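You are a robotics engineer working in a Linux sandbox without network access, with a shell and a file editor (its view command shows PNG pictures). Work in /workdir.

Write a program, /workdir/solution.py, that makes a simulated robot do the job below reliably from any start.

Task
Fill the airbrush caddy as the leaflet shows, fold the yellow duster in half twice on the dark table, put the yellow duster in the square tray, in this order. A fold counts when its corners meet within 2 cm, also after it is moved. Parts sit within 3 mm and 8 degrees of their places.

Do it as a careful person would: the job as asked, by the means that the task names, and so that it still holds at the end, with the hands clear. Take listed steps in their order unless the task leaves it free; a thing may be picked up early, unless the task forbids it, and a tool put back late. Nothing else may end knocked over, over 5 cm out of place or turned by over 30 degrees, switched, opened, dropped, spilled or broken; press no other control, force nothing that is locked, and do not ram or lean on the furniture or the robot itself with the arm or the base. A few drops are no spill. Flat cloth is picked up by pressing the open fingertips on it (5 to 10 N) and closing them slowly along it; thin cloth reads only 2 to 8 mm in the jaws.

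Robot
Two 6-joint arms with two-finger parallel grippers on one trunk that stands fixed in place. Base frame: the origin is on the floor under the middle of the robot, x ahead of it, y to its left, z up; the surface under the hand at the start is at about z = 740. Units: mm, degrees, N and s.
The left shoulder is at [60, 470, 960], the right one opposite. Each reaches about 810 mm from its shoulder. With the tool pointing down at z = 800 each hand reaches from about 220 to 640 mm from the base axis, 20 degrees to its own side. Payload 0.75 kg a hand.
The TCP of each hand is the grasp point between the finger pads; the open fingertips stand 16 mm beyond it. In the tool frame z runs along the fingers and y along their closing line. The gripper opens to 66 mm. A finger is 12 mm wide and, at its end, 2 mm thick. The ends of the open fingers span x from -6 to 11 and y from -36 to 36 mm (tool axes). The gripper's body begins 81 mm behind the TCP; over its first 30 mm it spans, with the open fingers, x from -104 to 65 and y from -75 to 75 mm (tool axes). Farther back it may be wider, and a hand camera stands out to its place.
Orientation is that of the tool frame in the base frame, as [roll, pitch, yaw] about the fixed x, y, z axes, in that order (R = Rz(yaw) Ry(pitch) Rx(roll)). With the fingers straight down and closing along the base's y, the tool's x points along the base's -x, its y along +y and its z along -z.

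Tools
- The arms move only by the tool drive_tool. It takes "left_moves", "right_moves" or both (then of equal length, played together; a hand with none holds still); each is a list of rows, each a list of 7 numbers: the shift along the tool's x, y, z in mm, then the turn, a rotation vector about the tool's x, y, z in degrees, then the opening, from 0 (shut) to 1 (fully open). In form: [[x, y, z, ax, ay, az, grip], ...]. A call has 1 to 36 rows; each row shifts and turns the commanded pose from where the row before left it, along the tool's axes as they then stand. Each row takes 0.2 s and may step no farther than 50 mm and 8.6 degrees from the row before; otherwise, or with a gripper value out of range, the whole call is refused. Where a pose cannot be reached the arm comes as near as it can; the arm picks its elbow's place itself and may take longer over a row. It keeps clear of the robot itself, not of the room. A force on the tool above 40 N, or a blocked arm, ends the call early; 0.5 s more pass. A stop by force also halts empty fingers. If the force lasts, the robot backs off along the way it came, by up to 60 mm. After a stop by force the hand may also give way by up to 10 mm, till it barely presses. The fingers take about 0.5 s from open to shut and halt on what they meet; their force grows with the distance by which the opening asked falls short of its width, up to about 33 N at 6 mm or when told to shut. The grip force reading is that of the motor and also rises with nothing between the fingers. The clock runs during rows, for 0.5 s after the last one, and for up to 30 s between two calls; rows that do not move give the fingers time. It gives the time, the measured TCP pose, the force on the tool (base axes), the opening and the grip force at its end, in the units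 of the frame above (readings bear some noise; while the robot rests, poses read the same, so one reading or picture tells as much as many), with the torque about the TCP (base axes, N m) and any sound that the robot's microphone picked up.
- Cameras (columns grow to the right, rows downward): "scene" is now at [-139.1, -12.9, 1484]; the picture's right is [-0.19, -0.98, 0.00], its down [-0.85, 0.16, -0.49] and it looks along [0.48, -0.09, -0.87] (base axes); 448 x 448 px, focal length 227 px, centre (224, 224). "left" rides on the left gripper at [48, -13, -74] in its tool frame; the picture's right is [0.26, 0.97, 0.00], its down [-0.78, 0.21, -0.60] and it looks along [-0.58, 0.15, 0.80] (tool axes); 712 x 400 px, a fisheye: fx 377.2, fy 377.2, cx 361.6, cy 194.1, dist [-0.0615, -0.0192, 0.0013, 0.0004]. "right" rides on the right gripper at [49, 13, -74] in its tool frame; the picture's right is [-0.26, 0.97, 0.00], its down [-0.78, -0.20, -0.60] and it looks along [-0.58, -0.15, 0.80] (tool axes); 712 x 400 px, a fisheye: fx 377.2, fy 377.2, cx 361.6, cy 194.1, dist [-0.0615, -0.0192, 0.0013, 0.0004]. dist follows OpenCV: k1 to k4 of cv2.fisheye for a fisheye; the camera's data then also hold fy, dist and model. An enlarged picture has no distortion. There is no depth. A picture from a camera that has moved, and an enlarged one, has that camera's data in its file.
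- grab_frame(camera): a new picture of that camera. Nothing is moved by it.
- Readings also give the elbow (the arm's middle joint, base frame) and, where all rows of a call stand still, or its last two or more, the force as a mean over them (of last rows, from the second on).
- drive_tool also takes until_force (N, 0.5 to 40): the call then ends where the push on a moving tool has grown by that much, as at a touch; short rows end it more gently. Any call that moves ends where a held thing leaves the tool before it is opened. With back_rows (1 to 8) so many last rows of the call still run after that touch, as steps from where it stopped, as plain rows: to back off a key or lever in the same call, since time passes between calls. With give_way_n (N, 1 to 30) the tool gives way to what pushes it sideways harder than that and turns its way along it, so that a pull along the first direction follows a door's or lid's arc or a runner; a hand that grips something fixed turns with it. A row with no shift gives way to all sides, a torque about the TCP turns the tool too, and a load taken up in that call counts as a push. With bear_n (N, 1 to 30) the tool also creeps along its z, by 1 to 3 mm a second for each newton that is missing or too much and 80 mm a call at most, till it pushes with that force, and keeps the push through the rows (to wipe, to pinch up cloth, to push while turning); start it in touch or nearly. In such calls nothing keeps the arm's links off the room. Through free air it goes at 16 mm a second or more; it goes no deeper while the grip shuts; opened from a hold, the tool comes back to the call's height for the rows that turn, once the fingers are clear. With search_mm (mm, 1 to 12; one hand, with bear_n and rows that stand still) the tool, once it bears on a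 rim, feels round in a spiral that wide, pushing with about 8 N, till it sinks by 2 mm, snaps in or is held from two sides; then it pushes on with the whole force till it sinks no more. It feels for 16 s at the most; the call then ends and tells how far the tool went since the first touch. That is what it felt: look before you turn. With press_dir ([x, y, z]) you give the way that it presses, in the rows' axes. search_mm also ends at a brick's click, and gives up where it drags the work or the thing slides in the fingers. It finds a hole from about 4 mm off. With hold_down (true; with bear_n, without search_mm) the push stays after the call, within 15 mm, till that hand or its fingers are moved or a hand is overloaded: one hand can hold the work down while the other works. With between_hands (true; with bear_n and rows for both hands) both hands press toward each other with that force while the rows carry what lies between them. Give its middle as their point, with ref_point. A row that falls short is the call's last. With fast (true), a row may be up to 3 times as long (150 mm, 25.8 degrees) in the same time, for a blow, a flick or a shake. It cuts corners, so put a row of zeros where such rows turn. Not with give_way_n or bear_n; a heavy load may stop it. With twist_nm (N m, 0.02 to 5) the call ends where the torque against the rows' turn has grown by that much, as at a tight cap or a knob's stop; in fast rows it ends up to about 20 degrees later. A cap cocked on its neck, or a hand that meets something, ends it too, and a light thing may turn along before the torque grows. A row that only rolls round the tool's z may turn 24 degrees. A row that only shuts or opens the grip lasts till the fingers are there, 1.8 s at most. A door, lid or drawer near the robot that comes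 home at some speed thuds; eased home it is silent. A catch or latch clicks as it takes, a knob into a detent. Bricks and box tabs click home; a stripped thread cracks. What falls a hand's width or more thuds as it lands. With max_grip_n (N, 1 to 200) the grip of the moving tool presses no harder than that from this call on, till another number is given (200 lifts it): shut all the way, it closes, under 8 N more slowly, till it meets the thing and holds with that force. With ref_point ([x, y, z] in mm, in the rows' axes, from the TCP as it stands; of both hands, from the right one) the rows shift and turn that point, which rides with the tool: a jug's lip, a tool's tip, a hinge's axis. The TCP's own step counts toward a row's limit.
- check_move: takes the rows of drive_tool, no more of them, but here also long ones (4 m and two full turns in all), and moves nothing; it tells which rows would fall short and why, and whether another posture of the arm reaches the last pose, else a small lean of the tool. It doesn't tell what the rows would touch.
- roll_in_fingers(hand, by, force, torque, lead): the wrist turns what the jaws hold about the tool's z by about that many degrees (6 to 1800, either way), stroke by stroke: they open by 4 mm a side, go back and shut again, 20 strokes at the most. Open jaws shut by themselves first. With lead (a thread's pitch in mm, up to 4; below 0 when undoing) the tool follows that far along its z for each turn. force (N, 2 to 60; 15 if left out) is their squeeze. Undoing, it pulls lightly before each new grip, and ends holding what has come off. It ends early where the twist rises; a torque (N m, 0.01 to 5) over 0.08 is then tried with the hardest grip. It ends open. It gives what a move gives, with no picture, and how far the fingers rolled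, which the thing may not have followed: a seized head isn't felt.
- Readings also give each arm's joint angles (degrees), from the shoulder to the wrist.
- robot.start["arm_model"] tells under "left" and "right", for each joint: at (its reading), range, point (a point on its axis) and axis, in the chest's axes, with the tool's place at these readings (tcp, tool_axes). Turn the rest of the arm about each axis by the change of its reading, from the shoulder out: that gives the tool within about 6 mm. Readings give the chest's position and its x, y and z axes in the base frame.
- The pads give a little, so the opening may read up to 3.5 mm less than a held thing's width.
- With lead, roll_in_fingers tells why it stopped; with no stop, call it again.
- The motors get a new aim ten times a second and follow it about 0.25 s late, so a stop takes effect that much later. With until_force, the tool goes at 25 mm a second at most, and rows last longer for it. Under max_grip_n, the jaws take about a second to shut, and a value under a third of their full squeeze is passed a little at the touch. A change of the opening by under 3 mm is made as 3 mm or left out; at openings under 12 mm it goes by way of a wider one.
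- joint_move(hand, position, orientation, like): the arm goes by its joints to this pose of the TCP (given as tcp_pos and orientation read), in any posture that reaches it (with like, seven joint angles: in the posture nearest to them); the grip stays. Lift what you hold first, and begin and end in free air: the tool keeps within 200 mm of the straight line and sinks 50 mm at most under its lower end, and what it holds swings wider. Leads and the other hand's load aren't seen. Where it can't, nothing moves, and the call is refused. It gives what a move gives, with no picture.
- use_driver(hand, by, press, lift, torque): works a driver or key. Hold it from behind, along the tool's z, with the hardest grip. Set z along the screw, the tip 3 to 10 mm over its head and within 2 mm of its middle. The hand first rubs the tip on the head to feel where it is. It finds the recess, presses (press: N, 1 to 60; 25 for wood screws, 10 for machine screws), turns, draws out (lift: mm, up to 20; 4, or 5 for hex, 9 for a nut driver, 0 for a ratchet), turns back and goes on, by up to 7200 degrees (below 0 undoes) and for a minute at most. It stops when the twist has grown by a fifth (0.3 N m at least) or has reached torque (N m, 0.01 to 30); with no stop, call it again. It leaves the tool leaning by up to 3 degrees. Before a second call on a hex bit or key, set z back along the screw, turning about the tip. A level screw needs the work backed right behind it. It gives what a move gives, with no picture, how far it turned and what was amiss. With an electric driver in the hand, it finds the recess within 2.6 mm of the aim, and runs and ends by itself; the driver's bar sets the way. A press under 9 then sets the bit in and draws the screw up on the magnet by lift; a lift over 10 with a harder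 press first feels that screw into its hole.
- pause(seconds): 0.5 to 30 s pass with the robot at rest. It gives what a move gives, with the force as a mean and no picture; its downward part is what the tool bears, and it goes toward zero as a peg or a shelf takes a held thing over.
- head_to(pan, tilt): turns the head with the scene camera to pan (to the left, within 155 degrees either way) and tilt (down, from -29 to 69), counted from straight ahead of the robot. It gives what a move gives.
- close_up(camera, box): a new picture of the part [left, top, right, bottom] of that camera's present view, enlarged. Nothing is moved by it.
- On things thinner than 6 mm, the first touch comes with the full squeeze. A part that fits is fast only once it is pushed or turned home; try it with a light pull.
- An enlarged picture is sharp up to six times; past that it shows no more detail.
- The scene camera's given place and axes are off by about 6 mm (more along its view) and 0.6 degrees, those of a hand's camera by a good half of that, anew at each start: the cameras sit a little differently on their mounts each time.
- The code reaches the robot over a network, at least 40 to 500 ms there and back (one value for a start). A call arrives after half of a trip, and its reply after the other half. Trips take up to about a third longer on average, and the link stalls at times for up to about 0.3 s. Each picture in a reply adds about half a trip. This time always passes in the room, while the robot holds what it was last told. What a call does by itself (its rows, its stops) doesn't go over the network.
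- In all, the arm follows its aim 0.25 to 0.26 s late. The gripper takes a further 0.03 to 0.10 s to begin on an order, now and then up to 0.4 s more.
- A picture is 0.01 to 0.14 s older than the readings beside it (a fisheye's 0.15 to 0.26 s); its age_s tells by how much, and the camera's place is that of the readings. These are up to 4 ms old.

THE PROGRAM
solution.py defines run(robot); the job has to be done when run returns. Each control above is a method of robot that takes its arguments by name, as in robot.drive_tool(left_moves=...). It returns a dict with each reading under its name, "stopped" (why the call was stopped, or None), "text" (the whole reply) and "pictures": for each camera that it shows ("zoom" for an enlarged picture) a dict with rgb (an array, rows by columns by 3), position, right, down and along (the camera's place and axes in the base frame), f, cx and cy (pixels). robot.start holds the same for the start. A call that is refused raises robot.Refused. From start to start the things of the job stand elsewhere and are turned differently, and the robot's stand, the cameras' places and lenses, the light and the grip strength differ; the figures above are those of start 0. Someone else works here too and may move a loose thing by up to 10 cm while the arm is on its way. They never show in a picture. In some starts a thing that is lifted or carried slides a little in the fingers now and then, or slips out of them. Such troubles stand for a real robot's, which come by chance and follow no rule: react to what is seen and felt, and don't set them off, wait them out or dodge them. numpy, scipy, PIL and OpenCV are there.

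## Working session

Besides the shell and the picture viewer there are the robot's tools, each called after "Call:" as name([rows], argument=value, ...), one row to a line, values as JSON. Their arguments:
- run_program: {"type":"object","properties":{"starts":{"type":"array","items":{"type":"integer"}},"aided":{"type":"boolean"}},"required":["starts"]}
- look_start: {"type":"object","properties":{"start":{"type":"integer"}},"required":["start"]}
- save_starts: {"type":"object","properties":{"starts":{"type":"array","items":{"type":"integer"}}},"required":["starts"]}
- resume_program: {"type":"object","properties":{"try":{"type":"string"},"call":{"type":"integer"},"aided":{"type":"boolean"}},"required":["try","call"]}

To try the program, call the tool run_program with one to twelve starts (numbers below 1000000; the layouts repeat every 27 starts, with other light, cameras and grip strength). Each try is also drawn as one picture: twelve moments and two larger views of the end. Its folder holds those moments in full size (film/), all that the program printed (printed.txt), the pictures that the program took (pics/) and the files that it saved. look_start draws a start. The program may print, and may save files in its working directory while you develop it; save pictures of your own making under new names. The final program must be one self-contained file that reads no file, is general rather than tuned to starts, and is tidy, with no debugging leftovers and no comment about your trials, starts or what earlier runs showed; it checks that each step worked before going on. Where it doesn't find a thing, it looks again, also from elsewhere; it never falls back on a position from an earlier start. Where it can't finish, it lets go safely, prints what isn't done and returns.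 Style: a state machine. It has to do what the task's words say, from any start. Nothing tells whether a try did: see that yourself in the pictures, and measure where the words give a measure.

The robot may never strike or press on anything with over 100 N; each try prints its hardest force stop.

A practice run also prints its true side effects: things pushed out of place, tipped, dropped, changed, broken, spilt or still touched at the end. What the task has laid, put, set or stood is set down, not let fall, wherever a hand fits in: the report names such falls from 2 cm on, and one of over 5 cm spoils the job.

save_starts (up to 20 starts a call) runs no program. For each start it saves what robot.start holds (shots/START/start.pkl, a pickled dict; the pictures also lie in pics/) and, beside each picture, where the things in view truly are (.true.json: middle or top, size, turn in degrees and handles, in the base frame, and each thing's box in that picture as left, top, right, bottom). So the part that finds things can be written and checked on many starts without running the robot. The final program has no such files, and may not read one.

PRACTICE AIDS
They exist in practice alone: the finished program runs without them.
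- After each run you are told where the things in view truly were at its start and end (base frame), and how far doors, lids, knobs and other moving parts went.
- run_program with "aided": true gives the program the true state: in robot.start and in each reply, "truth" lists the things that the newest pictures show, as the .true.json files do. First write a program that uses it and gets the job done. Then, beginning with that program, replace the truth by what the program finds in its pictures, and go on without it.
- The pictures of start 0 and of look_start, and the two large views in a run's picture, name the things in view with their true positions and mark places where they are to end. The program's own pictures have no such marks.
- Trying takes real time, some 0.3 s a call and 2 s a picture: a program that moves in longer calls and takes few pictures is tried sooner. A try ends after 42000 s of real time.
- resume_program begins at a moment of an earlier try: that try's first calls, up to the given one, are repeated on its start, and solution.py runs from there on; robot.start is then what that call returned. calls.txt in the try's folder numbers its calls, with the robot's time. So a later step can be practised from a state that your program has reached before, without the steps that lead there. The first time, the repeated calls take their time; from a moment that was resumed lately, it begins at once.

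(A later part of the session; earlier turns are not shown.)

```bash
cd /workdir; cat src/35_scene.py; cat src/60_parts.py
```

```text
# --------------------------------------------------------------- the scene

class Head:
    """The scene camera, with the correction that makes the table level in its pictures."""
    DOUBT = spread(7, 0.7)

    def __init__(self, link):
        self.link, self.correction, self.tones = link, np.eye(4), np.float32([5.25, -0.04, 0])
        self.f = link.robot.start['pictures']['scene']['f']
        self.eye = np.array(link.robot.start['pictures']['scene']['position'])

    def survey(self, target, columns=3, rows=2, f=1200):
        """Turn to a point and join enlarged pictures into one view."""
        way = target - self.eye
        self.link.call('head_to', pan=float(bearing(way)), tilt=float(np.clip(90 - angle(way, -Z), 0, 68)))
        tile = int(round(448 * self.f / f))
        left, top = 224 - columns * tile // 2, 224 - rows * tile // 2
        boxes = [[left + i * tile, top + j * tile, left + (i + 1) * tile, top + (j + 1) * tile]
                 for j in range(rows) for i in range(columns)]
        view = self.stitch([self.link.call('close_up', camera='scene', box=box)['pictures']['zoom'] for box in boxes], columns)
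        self.T = view.T
        return view

    def glance(self, points):
        """One enlarged picture that holds the points, without turning the head."""
        uv = View(np.zeros((1, 1, 3), np.uint8), self.f, (224, 224), self.T).project(points)
        half = max(np.ptp(uv, axis=0).max() / 2 + 2, 38)
        centre = np.clip((uv.min(0) + uv.max(0)) / 2, half, 448 - half)
        box = np.r_[centre - half, centre + half].astype(int).tolist()
        view = self.stitch([self.link.call('close_up', camera='scene', box=box)['pictures']['zoom']], 1)
        balance(view, self.tones)
        return view

    def stitch(self, tiles, columns):
        """Join tiles, each brought to the exposure of its neighbours."""
        def gain(a, b):
            return np.median((a.mean(0) + 2) / (b.mean(0) + 2))
        images = [tile['rgb'].astype(np.float32) for tile in tiles]
        for k, image in enumerate(images):
            gains = [gain(images[k - columns][-2:], image[:2])] if k >= columns else []
            if k % columns:
                gains.append(gain(images[k - 1][:, -2:].swapaxes(0, 1), image[:, :2].swapaxes(0, 1)))
            image *= np.mean(gains or 1)
        rgb = np.vstack([np.hstack(images[k:k + columns]) for k in range(0, len(images), columns)])
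        first = tiles[0]
        return View(rgb.clip(0, 255).astype(np.uint8), first['f'], (first['cx'], first['cy']),
                    camera_pose(first) @ self.correction)

    def confirms(self, view, world):
        """Whether the caddy is still where it was."""
        caddy = world.caddy
        found = search(caddy, view, spread([2, 2, 0.3], [0.05, 0.05, 1]), world.others())
        return found.found > 0.5 and norm(twist_between(caddy.T, found.T) * (1, 1, 0, 0, 0, 2)) < 2

    def level(self, view, caddy):
        """Fit the caddy and its board, and correct the camera so that they lie flat. Gives the caddy's pose."""
        both = Compound([(CADDY, np.eye(4)), (BOARD, BOARD_FROM_CADDY)], (-91, 0, 0), 230)
        for shape, reaches in ((CADDY, (7, 5, 3.5, 2.5)), (both, (5, 3.5, 2.5, 2, 1.5)), (both, (2, 1.5))):
            H = lever(caddy[:3, 3] - view.eye)
            doubt = H @ self.DOUBT @ H.T + spread([60, 60, 0.1], [0.01, 0.01, 10])
            found = fit(Thing('caddy', shape, caddy), [view], doubt, reaches=reaches)
            if found.found < 0.4:
                raise Trouble('the caddy is not seen')
            error = self.DOUBT @ H.T @ np.linalg.solve(doubt, twist_between(caddy, found.T))
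            level = twisted(view.T, -error)
            seen = level @ inverse(view.T) @ found.T
            caddy = pose(turn(Z * bearing(seen[:3, 0])), (*seen[:2, 3], BOARD_Z))
            self.correction, view.T = self.correction @ inverse(view.T) @ level, level
        return caddy


def find_caddy(view):
    """The rough pose of the caddy, by the pattern of its holes and rings seen from above."""
    low, step, half = np.array([200, -600]), 2.0, 66
    flat = tones(view.from_above(low, (900, 800), BOARD_Z + Caddy.TOP, step)[0]) * View.EDGE_WEIGHTS
    cells = np.dstack(np.meshgrid(*[np.arange(-half, half + 1) * step] * 2, [0], indexing='ij'))
    best = (-1, None)
    for heading in range(-45, 46, 3):
        local = cells @ turn(Z * heading)
        on_top = CADDY.rack.distance(local + Z) < 0
        pattern = np.zeros(local.shape, np.float32)
        for _, ring, place, radius in KIT.values():
            out = norm(local[..., :2] - place) - radius
            pattern[out < Caddy.RING_WIDTH] = np.subtract(TONES[ring][0], TONES['wood'][0]) * View.EDGE_WEIGHTS
            pattern[out < 0] = (-0.6, 0, 0)
        pattern[on_top] -= pattern[on_top].mean(0)
        mask = on_top.astype(np.float32)
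        mean, square = (cv2.filter2D(image, -1, mask / mask.sum()) for image in (flat, flat * flat))
        match = sum(cv2.filter2D(flat[..., k], -1, pattern[..., k] * mask) for k in range(3))
        match /= np.sqrt(((square - mean * mean).sum(-1) + 0.01) * mask.sum() * (pattern[on_top] ** 2).sum())
        cell = np.unravel_index(match.argmax(), match.shape)
        if match[cell] > best[0]:
            best = (match[cell], pose(turn(Z * heading), (*(low + np.array(cell) * step), BOARD_Z)))
    note('caddy match', best[0])  # dev
    if best[0] < 0.4:
        raise Trouble('the caddy is not seen')
    return best[1]


def board_tones(view, world):
    """The board's tones in a view: the reference for that camera's colours."""
    grid = np.stack(np.meshgrid(np.linspace(-160, 10, 18), np.linspace(-140, 140, 28), 0), -1).reshape(-1, 3)
    points = carry(world.board.T, grid)
    points = points[view.visible(points, world.others())]
    if len(points) < 40:
        return None
    return np.median(sample(view.sharp, view.project(points)), 0) / View.EDGE_WEIGHTS


def balance(view, reference):
    """Set a view's reference tones; its exposure is the one that best explains the backdrops."""
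    pixels = view.sharp[::12, ::12].reshape(-1, 3) / View.EDGE_WEIGHTS - reference
    exposures = np.arange(-0.6, 0.61, 0.05, dtype=np.float32)[:, None] * np.float32(X)
    fitness = [np.log(Colours(pixels - exposure).backdrop).mean() - exposure[0] ** 2 for exposure in exposures]
    view.balance = reference + exposures[np.argmax(fitness)]


def attitudes(shape):
    """Rotations in which a part may be found, each with a cost for being unusual."""
    if shape is AIRBRUSH:
        return [(turn(Z * heading) @ turn(X * roll), 0.02) for heading in range(0, 360, 6) for roll in (0, 180)]
    return [(np.eye(3), 0)] + [(turn(Z * heading) @ turn(Y * tilt), cost)
                               for tilt, step, cost in ((24, 45, 0.08), (90, 15, 0.08)) for heading in range(0, 360, step)]


def lowered(world, thing, eye):
    """A thing moved along the line of sight to where it rests on something."""
    way = (thing.middle - eye) / (eye[2] - thing.middle[2])
    points = carry(thing.T, thing.shape.surface(4)[0])
    drops = points[:, 2].min() - TABLE_Z - np.arange(0, 40, 0.5)
    gaps = np.min([floor.distance(points + drops[:, None, None] * way).min(1) for floor in world.floors], 0)
    first = np.argmax(gaps > -1.5)
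    return thing.at(shifted(thing.T, way * drops[first + np.argmax(np.minimum(gaps[first:first + 4], -0.1))]))


def wobble(world, thing):
    """How many mm a thing is from standing steadily on what lies under it."""
    points = carry(thing.T, thing.shape.surface(3)[0])
    gaps = np.min([floor.distance(points) for floor in world.floors], 0)
    weight = carry(thing.T, thing.shape.middle + Y * 16 * (thing.shape is AIRBRUSH))
    for gap in range(1, 12):
        feet = points[gaps < gap, :2].astype(np.float32)
        if len(feet) > 2 and cv2.pointPolygonTest(cv2.convexHull(feet), tuple(weight[:2]), False) >= 0:
            break
    return gap


def merit_of(view, thing, others=()):
    """How well a thing at a pose explains a view: about 1 where it is right."""
    inside, around = view.colour_match(thing, others)
    thing.why = (view.edge_match(thing, others), inside, around)  # dev
    return view.edge_match(thing, others) + 0.7 * (min(inside, 0.75) - around)


FAINT_COLOURS = ('black', 'brass', 'steel')


class Finder:
    """Finds loose parts anywhere in a view by their colours and outlines."""

    def __init__(self, view, world):
        self.view, self.world = view, world
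        self.shrink = max(1.6 * view.scale(view.on_plane(view.size / 2, BOARD_Z)), 1)
        small = cv2.resize(view.rgb, None, fx=1 / self.shrink, fy=1 / self.shrink, interpolation=cv2.INTER_AREA)
        self.colours = Colours(tones(small) - view.balance)
        uv = (np.dstack(np.indices(small.shape[:2])[::-1]) + 0.5) * self.shrink
        ground = view.on_plane(uv, BOARD_Z + 20)
        self.open = ((world.reachable(ground) | world.reachable(view.on_plane(uv, TABLE_Z)))
                     * np.where(world.caddy.distance(ground - 10 * Z) < 0, 0.4, 1))
        self.sure = []

    def spots(self, material, count):
        """Places in the picture with a patch of a colour."""
        likeness = self.colours[material]
        score = (cv2.GaussianBlur(likeness, (0, 0), 3) - cv2.GaussianBlur(likeness, (0, 0), 12)) * self.open
        spots = (np.array([cell[::-1] for cell in peaks(score, 8, 40) if score[cell] > 0.04]).reshape(-1, 2) + 0.5) * self.shrink
        return spots[self.view.visible(self.view.on_plane(spots, TABLE_Z - 5), self.sure)][:count] if len(spots) else []

    def matches(self, name, uv, key):
        """The best fits of a part whose key colour is near a pixel, each with its merit."""
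        view, shape, reach = self.view, shape_of(name), 17
        centre = view.on_plane(uv, BOARD_Z + 10)
        scale = view.scale(centre)
        patch = Patch(view, uv, (1.6 * shape.reach + reach + 5) * scale, scale)
        points, materials = shape.surface(3)
        anchor, rough = points[materials == key].mean(0), []
        for rotation, cost in attitudes(shape):
            lying_cup = key == 'steel' and rotation[2, 2] < 0.5
            thing = Thing(name, shape, pose(rotation, centre - rotation @ (shape.middle if lying_cup else anchor)))
            score = (cv2.GaussianBlur(patch.edge_score(*view.trace(thing.T, *view.outline(thing)), reach * scale), (0, 0), 1)
                     + 0.4 * patch.colour_score(*view.coloured(thing), reach * scale))
            cell = peaks(score, 1, 1)[0]
            shift = view.on_plane(uv + patch.shifts(score)[cell], centre[2]) - centre
            rough.append((score[cell] - cost, thing.at(shifted(thing.T, shift)), cost))
        rough.sort(key=lambda match: -match[0])
        fits = [self.refined(thing, cost) for merit, thing, cost in rough[:4] if merit > max(0.3, rough[0][0] - 0.15)]
        if shape is AIRBRUSH and fits:
            best = max(fits, key=lambda match: match[0])[1]
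            rolled = [best.at(best.T @ pose(turn(X * roll))) for roll in range(0, 360, 15)]
            rolled = [thing for thing in rolled if -0.5 < thing.T[2, 1] < 0.75]
            rolled.sort(key=lambda thing: 0.02 * wobble(self.world, lowered(self.world, thing, view.eye)) - merit_of(view, thing))
            fits += [self.refined(thing, 0.02) for thing in rolled[:6]]
        return fits

    def refined(self, thing, cost):
        view = self.view
        doubt = spread([4, 4, 1], 7 if cost else 1.5)
        found = fit(lowered(self.world, thing, view.eye), [view], doubt, reaches=(7, 5, 3.5, 2.5, 2, 1.5))
        thing = lowered(self.world, thing.at(found.T), view.eye)
        sight = np.r_[unit(thing.middle - view.eye), 0, 0, 0] * (4 if cost else 1)
        thing.plain = not cost
        thing.doubt = (np.linalg.inv(np.linalg.inv(doubt) + found.information / 20) + spread([2, 2, 1], 0.7)
                       + np.outer(sight, sight))
        cost += 0.025 * max(wobble(self.world, thing) - 2, 0) + 0.15 * (self.world.caddy.distance(thing.middle - 25 * Z) < 0)
        return merit_of(view, thing, self.sure) - cost - (not self.world.reachable(thing.middle)), thing

    def find(self, names):
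        """Give each part the best match that no other part has taken."""
        taken, matches = [part for part in self.world.parts.values() if part.name not in names], []
        self.sure = list(taken)
        for name in sorted(names, key=lambda name: (key_colour(name) in FAINT_COLOURS, -shape_of(name).reach)):
            key = key_colour(name)
            own = [match for uv in self.spots(key, 10 if key in FAINT_COLOURS else 4) for match in self.matches(name, uv, key)]
            self.sure += [thing for merit, thing in sorted(own, key=lambda match: -match[0])[:1] if merit > 1.05 and key != 'steel']
            matches += own
        found = {}
        self.all = matches  # dev
        for merit, thing in sorted(matches, key=lambda match: -match[0]):
            core = carry(thing.T, thing.shape.surface(5)[0] * 0.7 + thing.shape.middle * 0.3)
            if merit > 0.6 and thing.name not in found and all(other.distance(core).min() > 0 for other in taken):
                found[thing.name] = thing
                thing.merit = merit  # dev
                taken.append(thing)
        return found


class Flat:
    """A thin thing with a closed outline in its xy plane."""

    def __init__(self, outline):
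        self.outline, self.middle, self.reach = outline, outline.mean(0), 0

    def edges(self, eye, step):
        return self.outline, unit(np.roll(self.outline, -2, 0) - np.roll(self.outline, 2, 0))


def yellow_outline(view, low, high, height):
    """The outline of the largest yellow patch in a rectangle at one height, and its area."""
    flat, covered = view.from_above(low, high, height, 1)
    likeness = Colours(tones(cv2.GaussianBlur(flat, (0, 0), 0.8)) - view.balance).yellowness * covered
    mask = cv2.morphologyEx((likeness > 0.5).astype(np.uint8), cv2.MORPH_OPEN, np.ones((3, 3), np.uint8))
    contours = cv2.findContours(mask, cv2.RETR_EXTERNAL, cv2.CHAIN_APPROX_NONE)[0]
    if not contours or max(map(cv2.contourArea, contours)) < 150:
        raise Trouble('the duster is not seen')
    contour = max(contours, key=cv2.contourArea)
    return np.c_[contour[:, 0, ::-1] + low, np.full(len(contour), height)], cv2.contourArea(contour)


def cloth_corner(view, near, outward, reach=45):
    """The duster's corner that points outward, sought round a place."""
    rim, _ = yellow_outline(view, near[:2] - reach, near[:2] + reach, near[2])
    corner = rim[np.argmax(rim @ outward)] + unit(outward)
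    if abs(corner - near).max() > reach - 3 or not view.visible(corner + np.outer((3, 6), unit(outward)), []).all():
        raise Trouble("the duster's corner is not seen")
    return corner


class Cloth:
    """The duster's outline and corners as a view shows them, taken to lie at one height."""

    def __init__(self, view, height=TABLE_Z + 1):
        rim, self.area = yellow_outline(view, (150, -800), (850, 700), height)
        if self.area < 6000:
            raise Trouble('the duster is not seen')
        self.whole = view.covers(view.project(rim), 6).all()
        self.middle = rim.mean(0)
        self.outline = rim + unit(rim - self.middle) * 0.5
        self.heading = (cv2.minAreaRect(np.float32(rim[:, :2]))[2] + 45) % 90 - 45
        # Near right, far right, far left, near left.
        self.corners = np.array([self.outline[np.argmax(self.outline @ towards(self.heading + diagonal))]
                                 for diagonal in (-135, -45, 45, 135)])

    def edge_near(self, point, outward):
        """Where a line through a point leaves the duster."""
        offsets = self.outline - point
        along = offsets @ outward
        return point + outward * along[norm(offsets - np.outer(along, outward)) < 5].max(initial=-99)

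    def landmark(self):
        smooth = sum(np.roll(self.outline, k, 0) for k in range(-2, 3))[::4] / 5
        return Thing('duster', Flat(smooth - self.middle), pose(position=self.middle), spread([1.5, 1.5, 1], 0.3))


def find_tray(view):
    """The tray, as a light square on dark ground."""
    low, step, half = np.array([150, -800]), 4.0, 42
    flat, covered = view.from_above(low, (850, 700), TABLE_Z + 12, step)
    image = tones(flat) - view.balance
    light = np.clip(image[..., 0] - 2 * abs(image[..., 2] - 0.12) + 0.25, 0, 0.4) / 0.4
    cells = np.dstack(np.meshgrid(*[np.arange(-half, half + 1) * step] * 2, [0], indexing='ij'))
    best = (-1, None)
    for heading in range(-45, 45, 5):
        out = abs(cells @ turn(Z * heading)).max(-1)
        inside, border = np.float32(out < 92), np.float32((out > 108) & (out < 120))
        score = (cv2.filter2D(np.float32(light * covered), -1, inside / inside.sum())
                 - cv2.filter2D(np.float32(np.where(covered, light, 0.7)), -1, border / border.sum()))
        cell = np.unravel_index(score.argmax(), score.shape)
        if score[cell] > best[0]:
            best = (score[cell], pose(turn(Z * heading), (*(low + np.array(cell) * step), TABLE_Z)))
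    note('tray match', best[0], best[1][:3, 3])  # dev
    if best[0] < 0.5:
        raise Trouble('the tray is not seen')
    tray = Thing('tray', TRAY, best[1])
    found = search(tray, view, spread([4, 4, 0.3], [0.1, 0.1, 2]))
    return tray.at(found.T) if found.found > 0.5 else tray


# ------------------------------------------------------- handling the parts

def frame_round(thing, margin):
    """Points round a thing, to frame a picture."""
    points = carry(thing.T, thing.shape.surface(12)[0])
    return np.concatenate([points + step * margin for step in (X, -X, Y, -Y)])


def frame_at(point, half):
    return point + half * np.array([X + Y, X - Y, Y - X, -X - Y])


def park(world, arm):
    """Take a hand out to its side, where it hides nothing."""
    if not arm.parked:
        goal = pose(pointing(0), (330, 540 * arm.side, 1050))
        if world is None:
            arm.jump(arm.chain.joints(goal))
        else:
            travel(world, arm, goal, arm.WIDEST)
        arm.parked = True


def withdraw(world, arm):
    """Lift an empty hand straight up from wherever it was left."""
    if arm.T[2, 3] < BOARD_Z + 110:
        way = straight(arm.T, raised(arm.T, BOARD_Z + 110), 0.3)
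        reachable = np.cumprod(arm.margin(arm.calibration.joints(way)).min(1) > -1.4) > 0
        if reachable.any():
            arm.follow(arm.route(way[reachable]), free=False)


def hover(world, arm, target, distance, turned=0, lean=0):
    """Bring the hand camera over a target, at a distance that is safe for what is known of the arm."""
    heading = bearing(target - arm.chain.shoulder) + turned
    unsure = arm.uncertainty(viewpoint(world, arm, target, distance, heading, lean, 20))
    goal = viewpoint(world, arm, target, distance, heading, lean, min(10 + 3 * unsure, 80))
    travel(world, arm, goal, arm.WIDEST, min(12 + 2 * unsure, 35))


def calibrate(world, arm):
    """Learn how the hand truly lies from views of the caddy and of the fingertips."""
    target = carry(world.caddy.T, (10, 0, Caddy.TOP))
    frame = carry(world.caddy.T, list(itertools.product((-150, 110), (-150, 150), (15,))))
    views, fingertips = 0, False
    for turned, lean in ((0, 10), (50, 10), (-155, -25), (-40, 20), (20, 0), (0, 25)):
        hover(world, arm, target, 250, turned, lean)
        fingertips = fingertips or arm.find_fingertips()
        view = arm.look(frame)
        if arm.observe(view, world.caddy, world.others()) is not None:
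            views, reference = views + 1, board_tones(view, world)
            arm.tones = arm.tones if reference is None else reference
        note('calibrate', arm.name, views, fingertips, arm.tones, arm.calibration.state[:6])  # dev
        if views >= 3 and fingertips:
            break
    if not views:
        raise Trouble(f'the {arm.name} hand does not see the caddy')
    arm.calibrated = True


def calibrate_over_duster(world, arm, views):
    """Extend what is known of the arm to its postures over the duster."""
    for turned, lean in ((0, 0), (-50 * arm.side, 15), (40 * arm.side, -10))[:views]:
        hover(world, arm, world.duster.middle, 260, turned, lean)
        arm.observe(arm.look(world.duster.corners), world.duster.landmark(), world.others())


def examine(world, arm, name):
    """Find out from close by how a part lies."""
    part = world.parts[name]
    for turned in (0, -70 * arm.side, 50 * arm.side):
        hover(world, arm, part.middle, 130 + part.shape.reach, turned)
        view = arm.look(frame_at(part.middle, part.shape.reach + 22))
        seen = Finder(view, world).find([name]).get(name)
        if seen is not None and norm(seen.middle - part.middle) < 40:
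            seen.plain, world.parts[name] = True, seen
            return
    raise Trouble(f'the {name} is not where it was seen')


def matching_tool(tool, held, goal):
    """The tool pose nearest to `tool` that puts a held part at a goal pose."""
    if held.shape is AIRBRUSH:
        return goal @ inverse(held.T)
    rotation = swing(tool[:3, :3] @ held.T[:3, 2], goal[:3, 2]) @ tool[:3, :3]
    return pose(rotation, goal[:3, 3] - rotation @ held.T[:3, 3])


class Handler:
    """Carries out one move of a part."""
    SQUEEZE = 20
    DEPTH = Caddy.TOP - Caddy.FLOOR

    def __init__(self, world, move):
        self.world, self.move, self.arm, self.name = world, move, move.arm, move.part.name
        self.opening = move.width + PLAY

    def run(self):
        self.take()
        self.put()

    def put(self):
        self.bring()
        if self.move.final and self.name in KIT:
            self.seat()
        else:
            self.set_down()
        self.release()

    def sight(self, margin):
        """Look at the part where it is expected, and note where it is."""
        arm, world, expected = self.arm, self.world, self.world.parts[self.name]
        view, others = arm.look(frame_round(expected, margin)), world.others(self.name) + [world.caddy]
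        seen = arm.observe(view, expected, others)
        note('  merit', seen and merit_of(view, seen, others), seen and np.array(seen.why), view.balance)  # dev
        if seen is None or view.edge_match(seen, others) < 0.25:
            raise Trouble(f'the {self.name} is not where it was expected')
        world.parts[self.name] = seen
        return seen

    def take(self):
        arm, world, part = self.arm, self.world, self.move.part
        held = part.at(inverse(self.move.pick) @ part.T)
        unsure = arm.uncertainty(self.move.pick)
        tool, wide = self.move.pick, min(self.opening + 24, arm.WIDEST)
        travel(world, arm, clear_above(world, arm, tool, hand_cloud(arm, wide), least=38 + 3 * unsure), wide)
        tool = matching_tool(tool, held, self.sight(10 + 2 * unsure).T)
        arm.move(shifted(tool, Z * 24), self.opening)
        arm.settle(shifted(tool, Z * 24), within=1.5)
        part = self.sight(8)
        tool = matching_tool(tool, held, part.T)
        arm.move(shifted(tool, Z), pace=0.3)
        arm.settle(tool, PAD, within=0.9)
        note('at grasp', unsure, arm.miss(tool, PAD))  # dev
        if norm(arm.miss(tool, PAD)) > 4:
            raise Trouble(f'the fingers do not get round the {self.name}')
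        held = part.at(inverse(arm.T) @ part.T)
        arm.follow([arm.q] * 5, 0, False, max_grip_n=self.SQUEEZE)
        note('closed', arm.opening, self.move.width, arm.read('grasp_force'))  # dev
        if abs(arm.opening + 1 - self.move.width) > 3.5:
            arm.set_opening(self.opening)
            raise Trouble(f'the fingers did not close on the {self.name}')
        arm.held = held.at(shifted(held.T, -Y * held.middle[1])) if held.shape is not AIRBRUSH else held
        del world.parts[self.name]

    def inspect(self, doubt):
        """Measure, in one picture, the caddy and how the part sits in the fingers."""
        arm, world = self.arm, self.world
        arm.check_hold(self.move.width)
        load = arm.held.at(arm.T @ arm.held.T)
        frame = frame_round(load, 6)
        if self.move.final:
            frame = np.vstack([frame, self.move.goal[:3, 3] + [(x, y, 12) for x in (-42, 42) for y in (-55, 55)]])
        view = arm.look(frame)
        if self.move.final and arm.observe(view, world.caddy, world.others() + [load], least=0.4) is None:
            raise Trouble('the caddy is not where it was')
        load = arm.held.at(arm.T @ arm.held.T)
        pad = lever(load.T[:3, 3] - carry(arm.T, PAD))
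        doubt = pad @ spread(np.multiply((1, 0.4, 1), doubt), np.multiply((0.6, 2.5, 0.6), doubt), arm.T[:3, :3]) @ pad.T
        found = search(load, view, doubt, world.others() + [world.caddy])
        note('in hand', twist_between(arm.held.T, inverse(arm.T) @ found.T), round(found.found, 2), arm.opening)  # dev
        if found.found < 0.35:
            raise Trouble(f'the {self.name} is not seen in the fingers')
        arm.held = load.at(inverse(arm.T) @ found.T)

    def tool_at(self, height):
        """The tool pose that holds the part this high over its goal."""
        return shifted(matching_tool(self.move.place, self.arm.held, self.move.goal), Z * height)

    def height(self):
        return (self.arm.T @ self.arm.held.T)[2, 3] - self.move.goal[2, 3]

    def bring(self):
        arm, world = self.arm, self.world
        cloud = np.vstack([hand_cloud(arm, self.move.width), carry(arm.held.T, arm.held.shape.surface(9)[0])])
        travel(world, arm, clear_above(world, arm, self.tool_at(0), cloud))
        self.inspect(2)

    def seat(self):
        """Line the part up over its hole and lower it to the bottom."""
        arm, depth = self.arm, self.DEPTH
        for attempt in range(4):
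            arm.move(self.tool_at(depth + 6), pace=0.4)
            self.inspect(0.7)
            foot = arm.held.T[:3, 3]
            arm.move(self.tool_at(depth + 3), pace=0.3)
            arm.settle(self.tool_at(depth + 2.5), foot)
            note('over hole', arm.miss(self.tool_at(depth + 2.5), foot))  # dev
            arm.move(self.tool_at(depth - 6), pace=0.1, free=False)
            note('entered', self.height(), arm.miss(self.tool_at(0), foot), arm.read('wrist_force'))  # dev
            if self.height() > depth - 3 and attempt:
                arm.bear(6, search_mm=4)
                note('searched', self.height(), arm.miss(self.tool_at(0), foot), arm.link.readings['text'][:400])  # dev
            if 1 < self.height() < depth - 3:
                arm.move(self.tool_at(-2), pace=0.15, free=False)
                note('bottom', self.height(), arm.miss(self.tool_at(0), foot), arm.read('wrist_force'))  # dev
            if self.height() < 3:
                return
        raise Trouble(f'the {self.name} does not go into its place')

    def set_down(self):
        """Lower the part until it stands."""
        arm = self.arm
        arm.move(self.tool_at(7), pace=0.4)
        self.inspect(0.7)
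        arm.move(self.tool_at(3), pace=0.3)
        arm.settle(self.tool_at(2.5), arm.held.T[:3, 3], 0.6 if self.move.final else 1.5)
        arm.move(self.tool_at(-0.5), pace=0.1, free=False)
        note('set down', self.height(), arm.miss(self.tool_at(0), PAD))  # dev

    def release(self):
        """Open the fingers, draw back and see how the part has come to rest."""
        arm, world = self.arm, self.world
        arm.check_hold(self.move.width)
        expected = Thing(self.name, arm.held.shape, world.place(self.name) if self.move.final else self.move.goal)
        arm.follow([arm.q] * 3, np.linspace(self.move.width, self.opening, 3), False)
        arm.held, world.parts[self.name] = None, expected
        arm.move(clear_above(world, arm, arm.T, hand_cloud(arm, self.opening), least=30), pace=0.25)
        if self.move.final or self.name in KIT:
            self.sight(14)
        else:
            expected.plain = False
```

```bash
cd /workdir; cat src/50_plan.py; cat src/10_geometry.py
```

```text
# ---------------------------------------------------------------- planning

class World:
    """What is known of the table and the things on it."""

    def __init__(self, caddy):
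        self.parts, self.duster, self.tray = {}, None, None
        self.set_caddy(caddy)

    def set_caddy(self, caddy):
        self.caddy = Thing('caddy', CADDY, caddy, spread(0.15, 0.08))
        self.board = Thing('board', BOARD, caddy @ BOARD_FROM_CADDY)
        self.table = Thing('table', Block((-2000, -2000, 0), (2000, 2000, TABLE_Z)), np.eye(4))
        # The hands stay off the wall behind the caddy, the leaflet stand beside it and the robot's own base.
        self.walls = [Thing('wall', Block((175, -2000, -10), (900, 2000, 900)), caddy),
                      Thing('leaflet', Block((14, -560, -10), (200, -155, 225)), caddy),
                      Thing('robot', Block((-500, -2000, 0), (160, 2000, 840)), np.eye(4))]

    @property
    def floors(self):
        """What things may stand on."""
        return [self.table, self.board, self.caddy] + ([self.tray] if self.tray else [])

    def place(self, name):
        """The pose of a part when it is in the caddy."""
        if name == 'airbrush':
            return self.caddy.T @ Caddy.GROOVE
        return self.caddy.T @ pose(position=(*KIT[name][2], Caddy.FLOOR))

    def error(self, part):
        """Distance and angle of a part from its place."""
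        goal = self.place(part.name)
        turned = norm(twist_between(goal, part.T)[3:]) if part.name == 'airbrush' else angle(part.T[:3, 2], goal[:3, 2])
        return norm(part.middle - part.at(goal).middle), turned

    def reachable(self, points):
        """Whether points are over the open table tops."""
        x, y, _ = np.moveaxis(carry(inverse(self.caddy.T), points), -1, 0)
        return (x > -300) & (x < np.where(y > -165, 170, 25))

    def others(self, name=None):
        return [part for part in self.parts.values() if part.name != name]

    def clearance(self, poses, cloud, skip=None, off_walls=0):
        """Least distance of a cloud in the tool frame from everything, for each pose.
        The fingertips may come three times as near to what things stand on."""
        points = (cloud @ np.swapaxes(poses[:, :3, :3], 1, 2) + poses[:, None, :3, 3]).reshape(-1, 3)
        gap = np.full(len(points), 40.0)
        low = np.flatnonzero(points[:, 2] < TABLE_Z + 130)
        for thing in self.floors:
            gap[low] = np.minimum(gap[low], thing.distance(points[low]))
        gap *= np.tile(np.where(abs(cloud[:, 2] - Fingers.TIP + 4) < 7, 3, 1), len(poses))
        for thing in self.others(skip):
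            near = low[((points[low] - thing.middle) ** 2).sum(1) < (thing.shape.reach + 30) ** 2]
            gap[near] = np.minimum(gap[near], thing.distance(points[near]))
        for thing in self.walls:
            gap[thing.distance(points) < off_walls] = -1
        return gap.reshape(len(poses), -1).min(1)

    def has_room(self, part):
        """Whether a part would lie flat at its pose, with room round it."""
        points = carry(part.T, part.shape.surface(8)[0])
        on_board = self.board.distance(points * (1, 1, 0) + Z * (BOARD_Z - 5)) < 0
        return on_board.all() == on_board.any() and all(other.distance(points).min() > 14 for other in self.others(part.name) + [self.caddy])

    def free_spots(self, skip):
        """Roomy places on the board, or failing that on the duster, to put a part down for a new grip."""
        grid = np.stack(np.meshgrid(np.arange(-140, 0, 20), np.arange(-120, 121, 20), 0), -1).reshape(-1, 3)
        spots = [(point, 0) for point in carry(self.board.T, grid)]
        if self.duster is not None:
            middle = self.duster.middle
            spots += [(middle + (x, y, 0), 3) for x in range(-90, 91, 30) for y in range(-90, 91, 30)]
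        points = np.array([point for point, _ in spots])
        room = np.min([thing.distance(points + 15 * Z) for thing in self.others(skip) + [self.caddy]], 0)
        chosen = []
        for index in np.argsort([extra * 30 - min(gap, 70) for gap, (_, extra) in zip(room, spots)]):
            if room[index] > 32 and all(norm(points[index] - other) > 75 for other, _ in chosen):
                chosen.append(spots[index])
        return chosen


PLAY = 8.0      # how much wider than a part the fingers open
PAD = np.array([3.5, 0, Fingers.TIP - 3.7])     # the point of the pads that a part's axis runs through
OVER_GROOVE = 3.7       # the fingertips are on the caddy before the airbrush is at the bottom of its groove


def hand_cloud(arm, opening):
    return np.vstack([Fingers(opening).points(), hand_points(arm.side)])


class Holds:
    """The ways to hold a part, or only a given one: tool poses in its frame, widths and costs."""

    def __init__(self, shape, only=None):
        self.spins = np.array([pose(turn(Z * spin)) for spin in range(0, 1 if shape is AIRBRUSH else 360, 10)])
        if only:
            self.T, self.width, self.cost = only[0][None], np.array([only[1]]), np.zeros(1)
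            return
        if shape is AIRBRUSH:
            leans, rolls = range(40, 141, 10), range(0, 360, 10)
            grips = [(BARREL_AXIS, 6.3, height, extra) for height, extra in ((-11, 0), (2, 0.3), (-28, 1.5), (36, 2))]
            grips.append((VALVE_AXIS, 5.5, 18, 2.5))
            options = [(grip, roll, side * lean) for grip in grips[:4] for roll in rolls for lean in leans for side in (1, -1)]
            options += [(grips[4], roll, lean) for roll in (0, 180) for lean in range(-180, 180, 10)]
        else:
            shoulder = shape.z[shape.r > shape.radius - 0.3].max()
            grips = [(np.eye(4), shape.radius, shoulder - below, extra) for below, extra in ((8, 0), (4, 0.5), (14, 0.3))]
            if shape.height > shoulder + 15:
                grips.append((np.eye(4), 8.2, shoulder + 10, 3))
            leans = (0, 8, 16, 24, 32, 38, 43, 47, 51, 55, 60, 67, 78, 90)
            options = [(grip, 0, lean) for grip in grips for lean in sorted({*leans, *np.negative(leans)})]
        T = np.array([axis @ pose(pointing(roll, lean), Z * height) @ pose(position=-PAD)
                      for (axis, _, height, _), roll, lean in options])
        width, cost = np.array([(2 * grip[1], grip[3]) for grip, _, _ in options]).T
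        clouds = {w: np.vstack([Fingers(w + PLAY).points(), hand_points(1), hand_points(-1)]) for w in set(width)}
        free = np.array([shape.distance(carry(tool, clouds[w])).min() > 2 for tool, w in zip(T, width)])
        self.T, self.width, self.cost = T[free], width[free], cost[free]


def posture_cost(arm, poses):
    """How awkward tool poses are for the arm; infinite where it can't take them."""
    q = arm.calibration.joints(poses)
    margin = arm.margin(q)
    cost = (np.maximum(1 - margin / (20, 6, 10, 40, 14, 14), 0) ** 2).sum(-1) * 3
    cost += (q[..., 3] / 110) ** 2 + (q[..., 5] / 170) ** 2
    return np.where(margin.min(-1) > 0, cost, np.inf)


def best_tools(world, arm, part, holds, wanted, needs_view):
    """For each wanted hold of a part at its pose: the least cost and the tool pose that has it."""
    poses = part.T @ holds.spins[:, None] @ holds.T[None]
    lean = np.arccos(np.clip(-poses[..., 2, 2], -1, 1)) / RAD
    camera_dip = -np.arcsin(np.clip(poses[..., 2, 0], -1, 1)) / RAD
    askew = np.arcsin(np.clip(abs(poses[..., 2, 1]), 0, 1)) / RAD
    cost = (lean / 40) ** 2 + (askew / 8) ** 2 + needs_view * np.minimum(np.maximum(camera_dip - 12, 0) / 8, 3) ** 2
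    cost[(lean > 62) | (askew > 40) | ~wanted] = np.inf
    open_ = np.isfinite(cost)
    cost[open_] += posture_cost(arm, poses[open_]) + 0.3 * posture_cost(arm, shifted(poses[open_], Z * 85))
    for width in set(holds.width):
        open_ = np.isfinite(cost) & (holds.width == width)
        if open_.any():
            gap = world.clearance(poses[open_], hand_cloud(arm, width + PLAY), part.name, 10)
            cost[open_] += np.where(gap > 2.5, np.maximum(10 - gap, 0) ** 2 / 8, np.inf)
    best, columns = cost.argmin(0), np.arange(len(holds.T))
    return cost[best, columns], poses[best, columns]


class Move:
    """One arm takes a part with one hold from where it is to a goal."""

    def __init__(self, cost, arm, part, width, pick, goal, place, final):
        self.cost, self.arm, self.part, self.width = cost, arm, part, width
        self.pick, self.goal, self.place, self.final = pick, goal, place, final


class Planner:
    """Chooses the next move for a part: into its place, or to a spot from where that is easier."""
    DETOUR = 7.0

    def __init__(self, world, arms):
        self.world, self.arms, self.holds = world, arms, {}
        self.random = np.random.default_rng(0)

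    def resting_poses(self, part, spot):
        """Poses in which a part may rest at a spot, each with the poses to let go at and their costs."""
        if part.shape is AIRBRUSH:
            flat = [pose(turn(Z * heading), spot + Z * BARREL.radius) for heading in range(30, 390, 30)]
            flat = [T for T in flat if self.world.has_room(part.at(T))]
            # Let go with its valve up, the airbrush rolls over by itself.
            return [(T, [(shifted(T, Z * roll / 12) @ pose(turn(X * roll)), roll / 25) for roll in (0, 25, 50, 68)])
                    for T in flat]
        return [(pose(position=spot), [(pose(position=spot), 0)])]

    def next_move(self, part, failures):
        world = self.world
        if part.name not in self.holds:
            self.holds[part.name] = Holds(part.shape)
        holds = self.holds[part.name]
        every = np.ones(len(holds.T), bool)
        hold_cost = holds.cost + self.random.uniform(0, 1.5 * failures, len(holds.T))
        goal = shifted(world.place(part.name), Z * OVER_GROOVE * (part.shape is AIRBRUSH))
        picks = {arm: best_tools(world, arm, part, holds, every, True) for arm in self.arms}
        places = {arm: best_tools(world, arm, part.at(goal), holds, every, True) for arm in self.arms}

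        def cheapest(arm, target, placing, extra, final):
            total = picks[arm][0] + placing[0] + hold_cost + extra + (arm is not self.arms[0])
            k = total.argmin()
            return Move(total[k], arm, part, holds.width[k], picks[arm][1][k], target, placing[1][k], final)

        best = min((cheapest(arm, goal, places[arm], 0, True) for arm in self.arms), key=lambda move: move.cost)
        floor = self.DETOUR + min(cost.min() for cost, _ in picks.values()) + min(cost.min() for cost, _ in places.values())
        for spot, spot_cost in world.free_spots(part.name):
            for rest, releases in self.resting_poses(part, spot):
                if floor + spot_cost + 1.5 > best.cost:
                    continue
                onward = min((best_tools(world, arm, part.at(rest), holds, np.isfinite(places[arm][0]), True)[0]
                              + places[arm][0] + holds.cost).min() for arm in self.arms)
                for arm, (release, extra) in itertools.product(self.arms, releases):
                    extra += self.DETOUR + spot_cost + onward
                    placing = best_tools(world, arm, part.at(release), holds, picks[arm][0] + extra < best.cost, False)
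                    best = min(best, cheapest(arm, release, placing, extra, False), key=lambda move: move.cost)
        if not np.isfinite(best.cost):
            raise Trouble(f'no way to take the {part.name}')
        return best

    def aside(self, arm):
        """A move that puts down, at a free spot, what the arm already holds."""
        held, moves = arm.held, []
        hold = Holds(held.shape, (inverse(held.T), arm.opening + 1))
        for spot, spot_cost in self.world.free_spots(held.name):
            for _, releases in self.resting_poses(held, spot):
                for release, extra in releases:
                    (cost,), (tool,) = best_tools(self.world, arm, held.at(release), hold, np.ones(1, bool), False)
                    moves.append(Move(cost + spot_cost + extra, arm, held, hold.width[0], None, release, tool, False))
        best = min(moves, key=lambda move: move.cost, default=None)
        if best is None or not np.isfinite(best.cost):
            raise Trouble(f'no place to put the {held.name} down')
        return best


def raised(T, height):
    return shifted(T, Z * np.maximum(height - T[..., 2, 3], 0)[..., None])


def travel_route(world, arm, goal, opening, margin=12):
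    """Up, across and down to a pose, as low as there is room for the hand and its load."""
    cloud = hand_cloud(arm, max(arm.opening, opening))
    if arm.held:
        cloud = np.vstack([cloud, carry(arm.held.T, arm.held.shape.surface(9)[0])])
    start, calibration = arm.T, arm.calibration
    heights = np.arange(min(start[2, 3], goal[2, 3]), 1150, 15)
    for height, pull in sorted(itertools.product(heights, (0, 60, 130)), key=lambda way: way[0] + 0.7 * way[1]):
        a, b = raised(start, height), raised(goal, height)
        qa, qb = calibration.joints(a), calibration.joints(b)
        if min(arm.margin(qa).min(), arm.margin(qb).min()) < -1.4:
            continue
        count = max(row_count(a, b, 0.9), int(abs(qb - qa).max() / 5.5) + 2, pull // 10)

        def across(share):
            poses = raised(calibration.tool(qa + (qb - qa) * share[:, None]), height)
            homeward = unit((arm.chain.shoulder - poses[:, :3, 3]) * (1, 1, 0))
            return shifted(poses, homeward * pull * np.sin(np.pi * share)[:, None])

        fine = across(np.linspace(0, 1, 3 * count))
        if arm.margin(calibration.joints(fine)).min() > -1.4 and world.clearance(fine, cloud).min() > margin:
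            up = straight(start, a, 0.45) if a[2, 3] > start[2, 3] + 0.5 else fine[:0]
            down = straight(b, goal) if b[2, 3] > goal[2, 3] + 0.5 else fine[:0]
            return arm.route(np.concatenate([up, across(eased(count)), down])), len(up)
    raise Trouble('no free way for the hand')


def travel(world, arm, goal, opening=None, margin=12):
    """Go to a pose over everything; the fingers take their new opening on the way across."""
    now = arm.grip * arm.WIDEST
    opening = now if opening is None else opening
    route, rising = travel_route(world, arm, goal, opening, margin)
    if not arm.aim_known:
        if rising:
            arm.follow(route[:rising], free=False)
        arm.jump(route[rising - 1] if rising else arm.q)
        route, rising = route[rising:], 0
    arm.follow(route, np.where(np.arange(len(route)) < rising, now, opening))


def clear_above(world, arm, T, cloud, skip=None, least=25):
    """The lowest pose straight above T where a cloud has room."""
    poses = shifted(np.tile(T, (14, 1, 1)), np.outer(least + 8 * np.arange(14), Z))
    return poses[np.argmax(np.r_[world.clearance(poses, cloud, skip)[:-1] > 14, True])]


def viewpoint(world, arm, target, distance, heading, lean=0, room=50):
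    """A tool pose from which the hand camera sees a target, as near to the wished one as the arm allows."""
    options = np.array(list(itertools.product(range(-180, 180, 15), range(-50, 51, 10), (1, 1.25, 1.6, 2.1))))
    poses = np.tile(np.eye(4), (len(options), 1, 1))
    poses[:, :3, :3] = hinge(Z, options[:, 0]) @ hinge(-Y, options[:, 1]) @ pointing(0)
    sight = unit((-0.36, 0.12 * arm.side, 0.93)) * distance * options[:, 2:] + arm.calibration.mount[:3, 3]
    poses[:, :3, 3] = target - (poses[:, :3, :3] @ sight[..., None])[..., 0]
    cost = (posture_cost(arm, poses) + (wrap(options[:, 0] - heading) / 30) ** 2 + ((options[:, 1] - lean) / 20) ** 2
            + 6 * (options[:, 2] - 1))
    cost[poses[:, 2, 3] < TABLE_Z + 95 + room] = np.inf
    order = np.argsort(cost)[:min(300, np.isfinite(cost).sum())]
    if len(order):
        order = order[world.clearance(poses[order], hand_cloud(arm, arm.WIDEST)) > min(room, 35)]
    if not len(order):
        raise Trouble('no pose to look from')
    return poses[order[0]]
"""Fill the airbrush caddy, fold the duster twice and lay it in the tray.

Units are mm and degrees. A pose is a 4x4 matrix. A twist is a shift and a
rotation vector, in world axes, about the origin of the pose it applies to.
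The world is the robot's base frame as the levelled scene camera sees it.
"""
import itertools
from collections import Counter

import cv2
import numpy as np
from scipy.linalg import block_diag
from scipy.spatial import cKDTree
from scipy.spatial.transform import Rotation

cv2.setNumThreads(1)

X, Y, Z = np.eye(3)
RAD = np.pi / 180


# ---------------------------------------------------------------- geometry

def norm(v):
    return np.linalg.norm(v, axis=-1)


def unit(v):
    v = np.asarray(v, float)
    return v / np.maximum(norm(v), 1e-9)[..., None]


def turn(vector):
    return cv2.Rodrigues(np.asarray(vector, float) * RAD)[0]


def turn_of(matrix):
    return Rotation.from_matrix(matrix).as_rotvec() / RAD


def angle(a, b):
    return np.arccos(np.clip(unit(a) @ unit(b), -1, 1)) / RAD


def bearing(v):
    return np.arctan2(v[1], v[0]) / RAD


def towards(heading):
    return np.array([np.cos(heading * RAD), np.sin(heading * RAD), 0.0])


def wrap(degrees):
    return (degrees + 180) % 360 - 180


def pose(rotation=None, position=(0, 0, 0)):
    T = np.eye(4)
    if rotation is not None:
        T[:3, :3] = rotation
    T[:3, 3] = position
    return T


def inverse(T):
    return pose(T[:3, :3].T, -T[:3, :3].T @ T[:3, 3])


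def carry(T, points):
    return np.asarray(points) @ T[:3, :3].T + T[:3, 3]


def shifted(T, shift):
    T = T.copy()
    T[..., :3, 3] += shift
    return T


def twisted(T, twist):
    T = shifted(T, twist[:3])
    T[..., :3, :3] = turn(twist[3:]) @ T[..., :3, :3]
    return T


def twist_between(A, B):
    return np.r_[B[:3, 3] - A[:3, 3], turn_of(B[:3, :3] @ A[:3, :3].T)]


def lever(arm):
    """The matrix that restates a twist about a point `arm` away."""
    M = np.eye(6)
    M[:3, 3:] = np.cross(np.eye(3), arm).T * RAD
    return M


def swing(a, b):
    """The shortest rotation that takes direction a to direction b."""
    axis = np.cross(a, b)
    if norm(axis) < 1e-6:
        axis = np.cross(a, X if abs(unit(a)[0]) < 0.7 else Y)
    return turn(unit(axis) * angle(a, b))


def spread(shift, tilt, axes=None):
    """Covariance of a twist from standard deviations along the given axes."""
    B = np.diag(np.r_[np.ones(3) * shift, np.ones(3) * tilt])
    if axes is not None:
        B = np.kron(np.eye(2), axes) @ B
    return B @ B.T


def pointing(heading, lean=0.0):
    """Tool axes: fingers down, then leaning towards a heading, camera behind."""
    return turn(Z * heading) @ turn(-Y * lean) @ np.diag([-1.0, 1.0, -1.0])
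```

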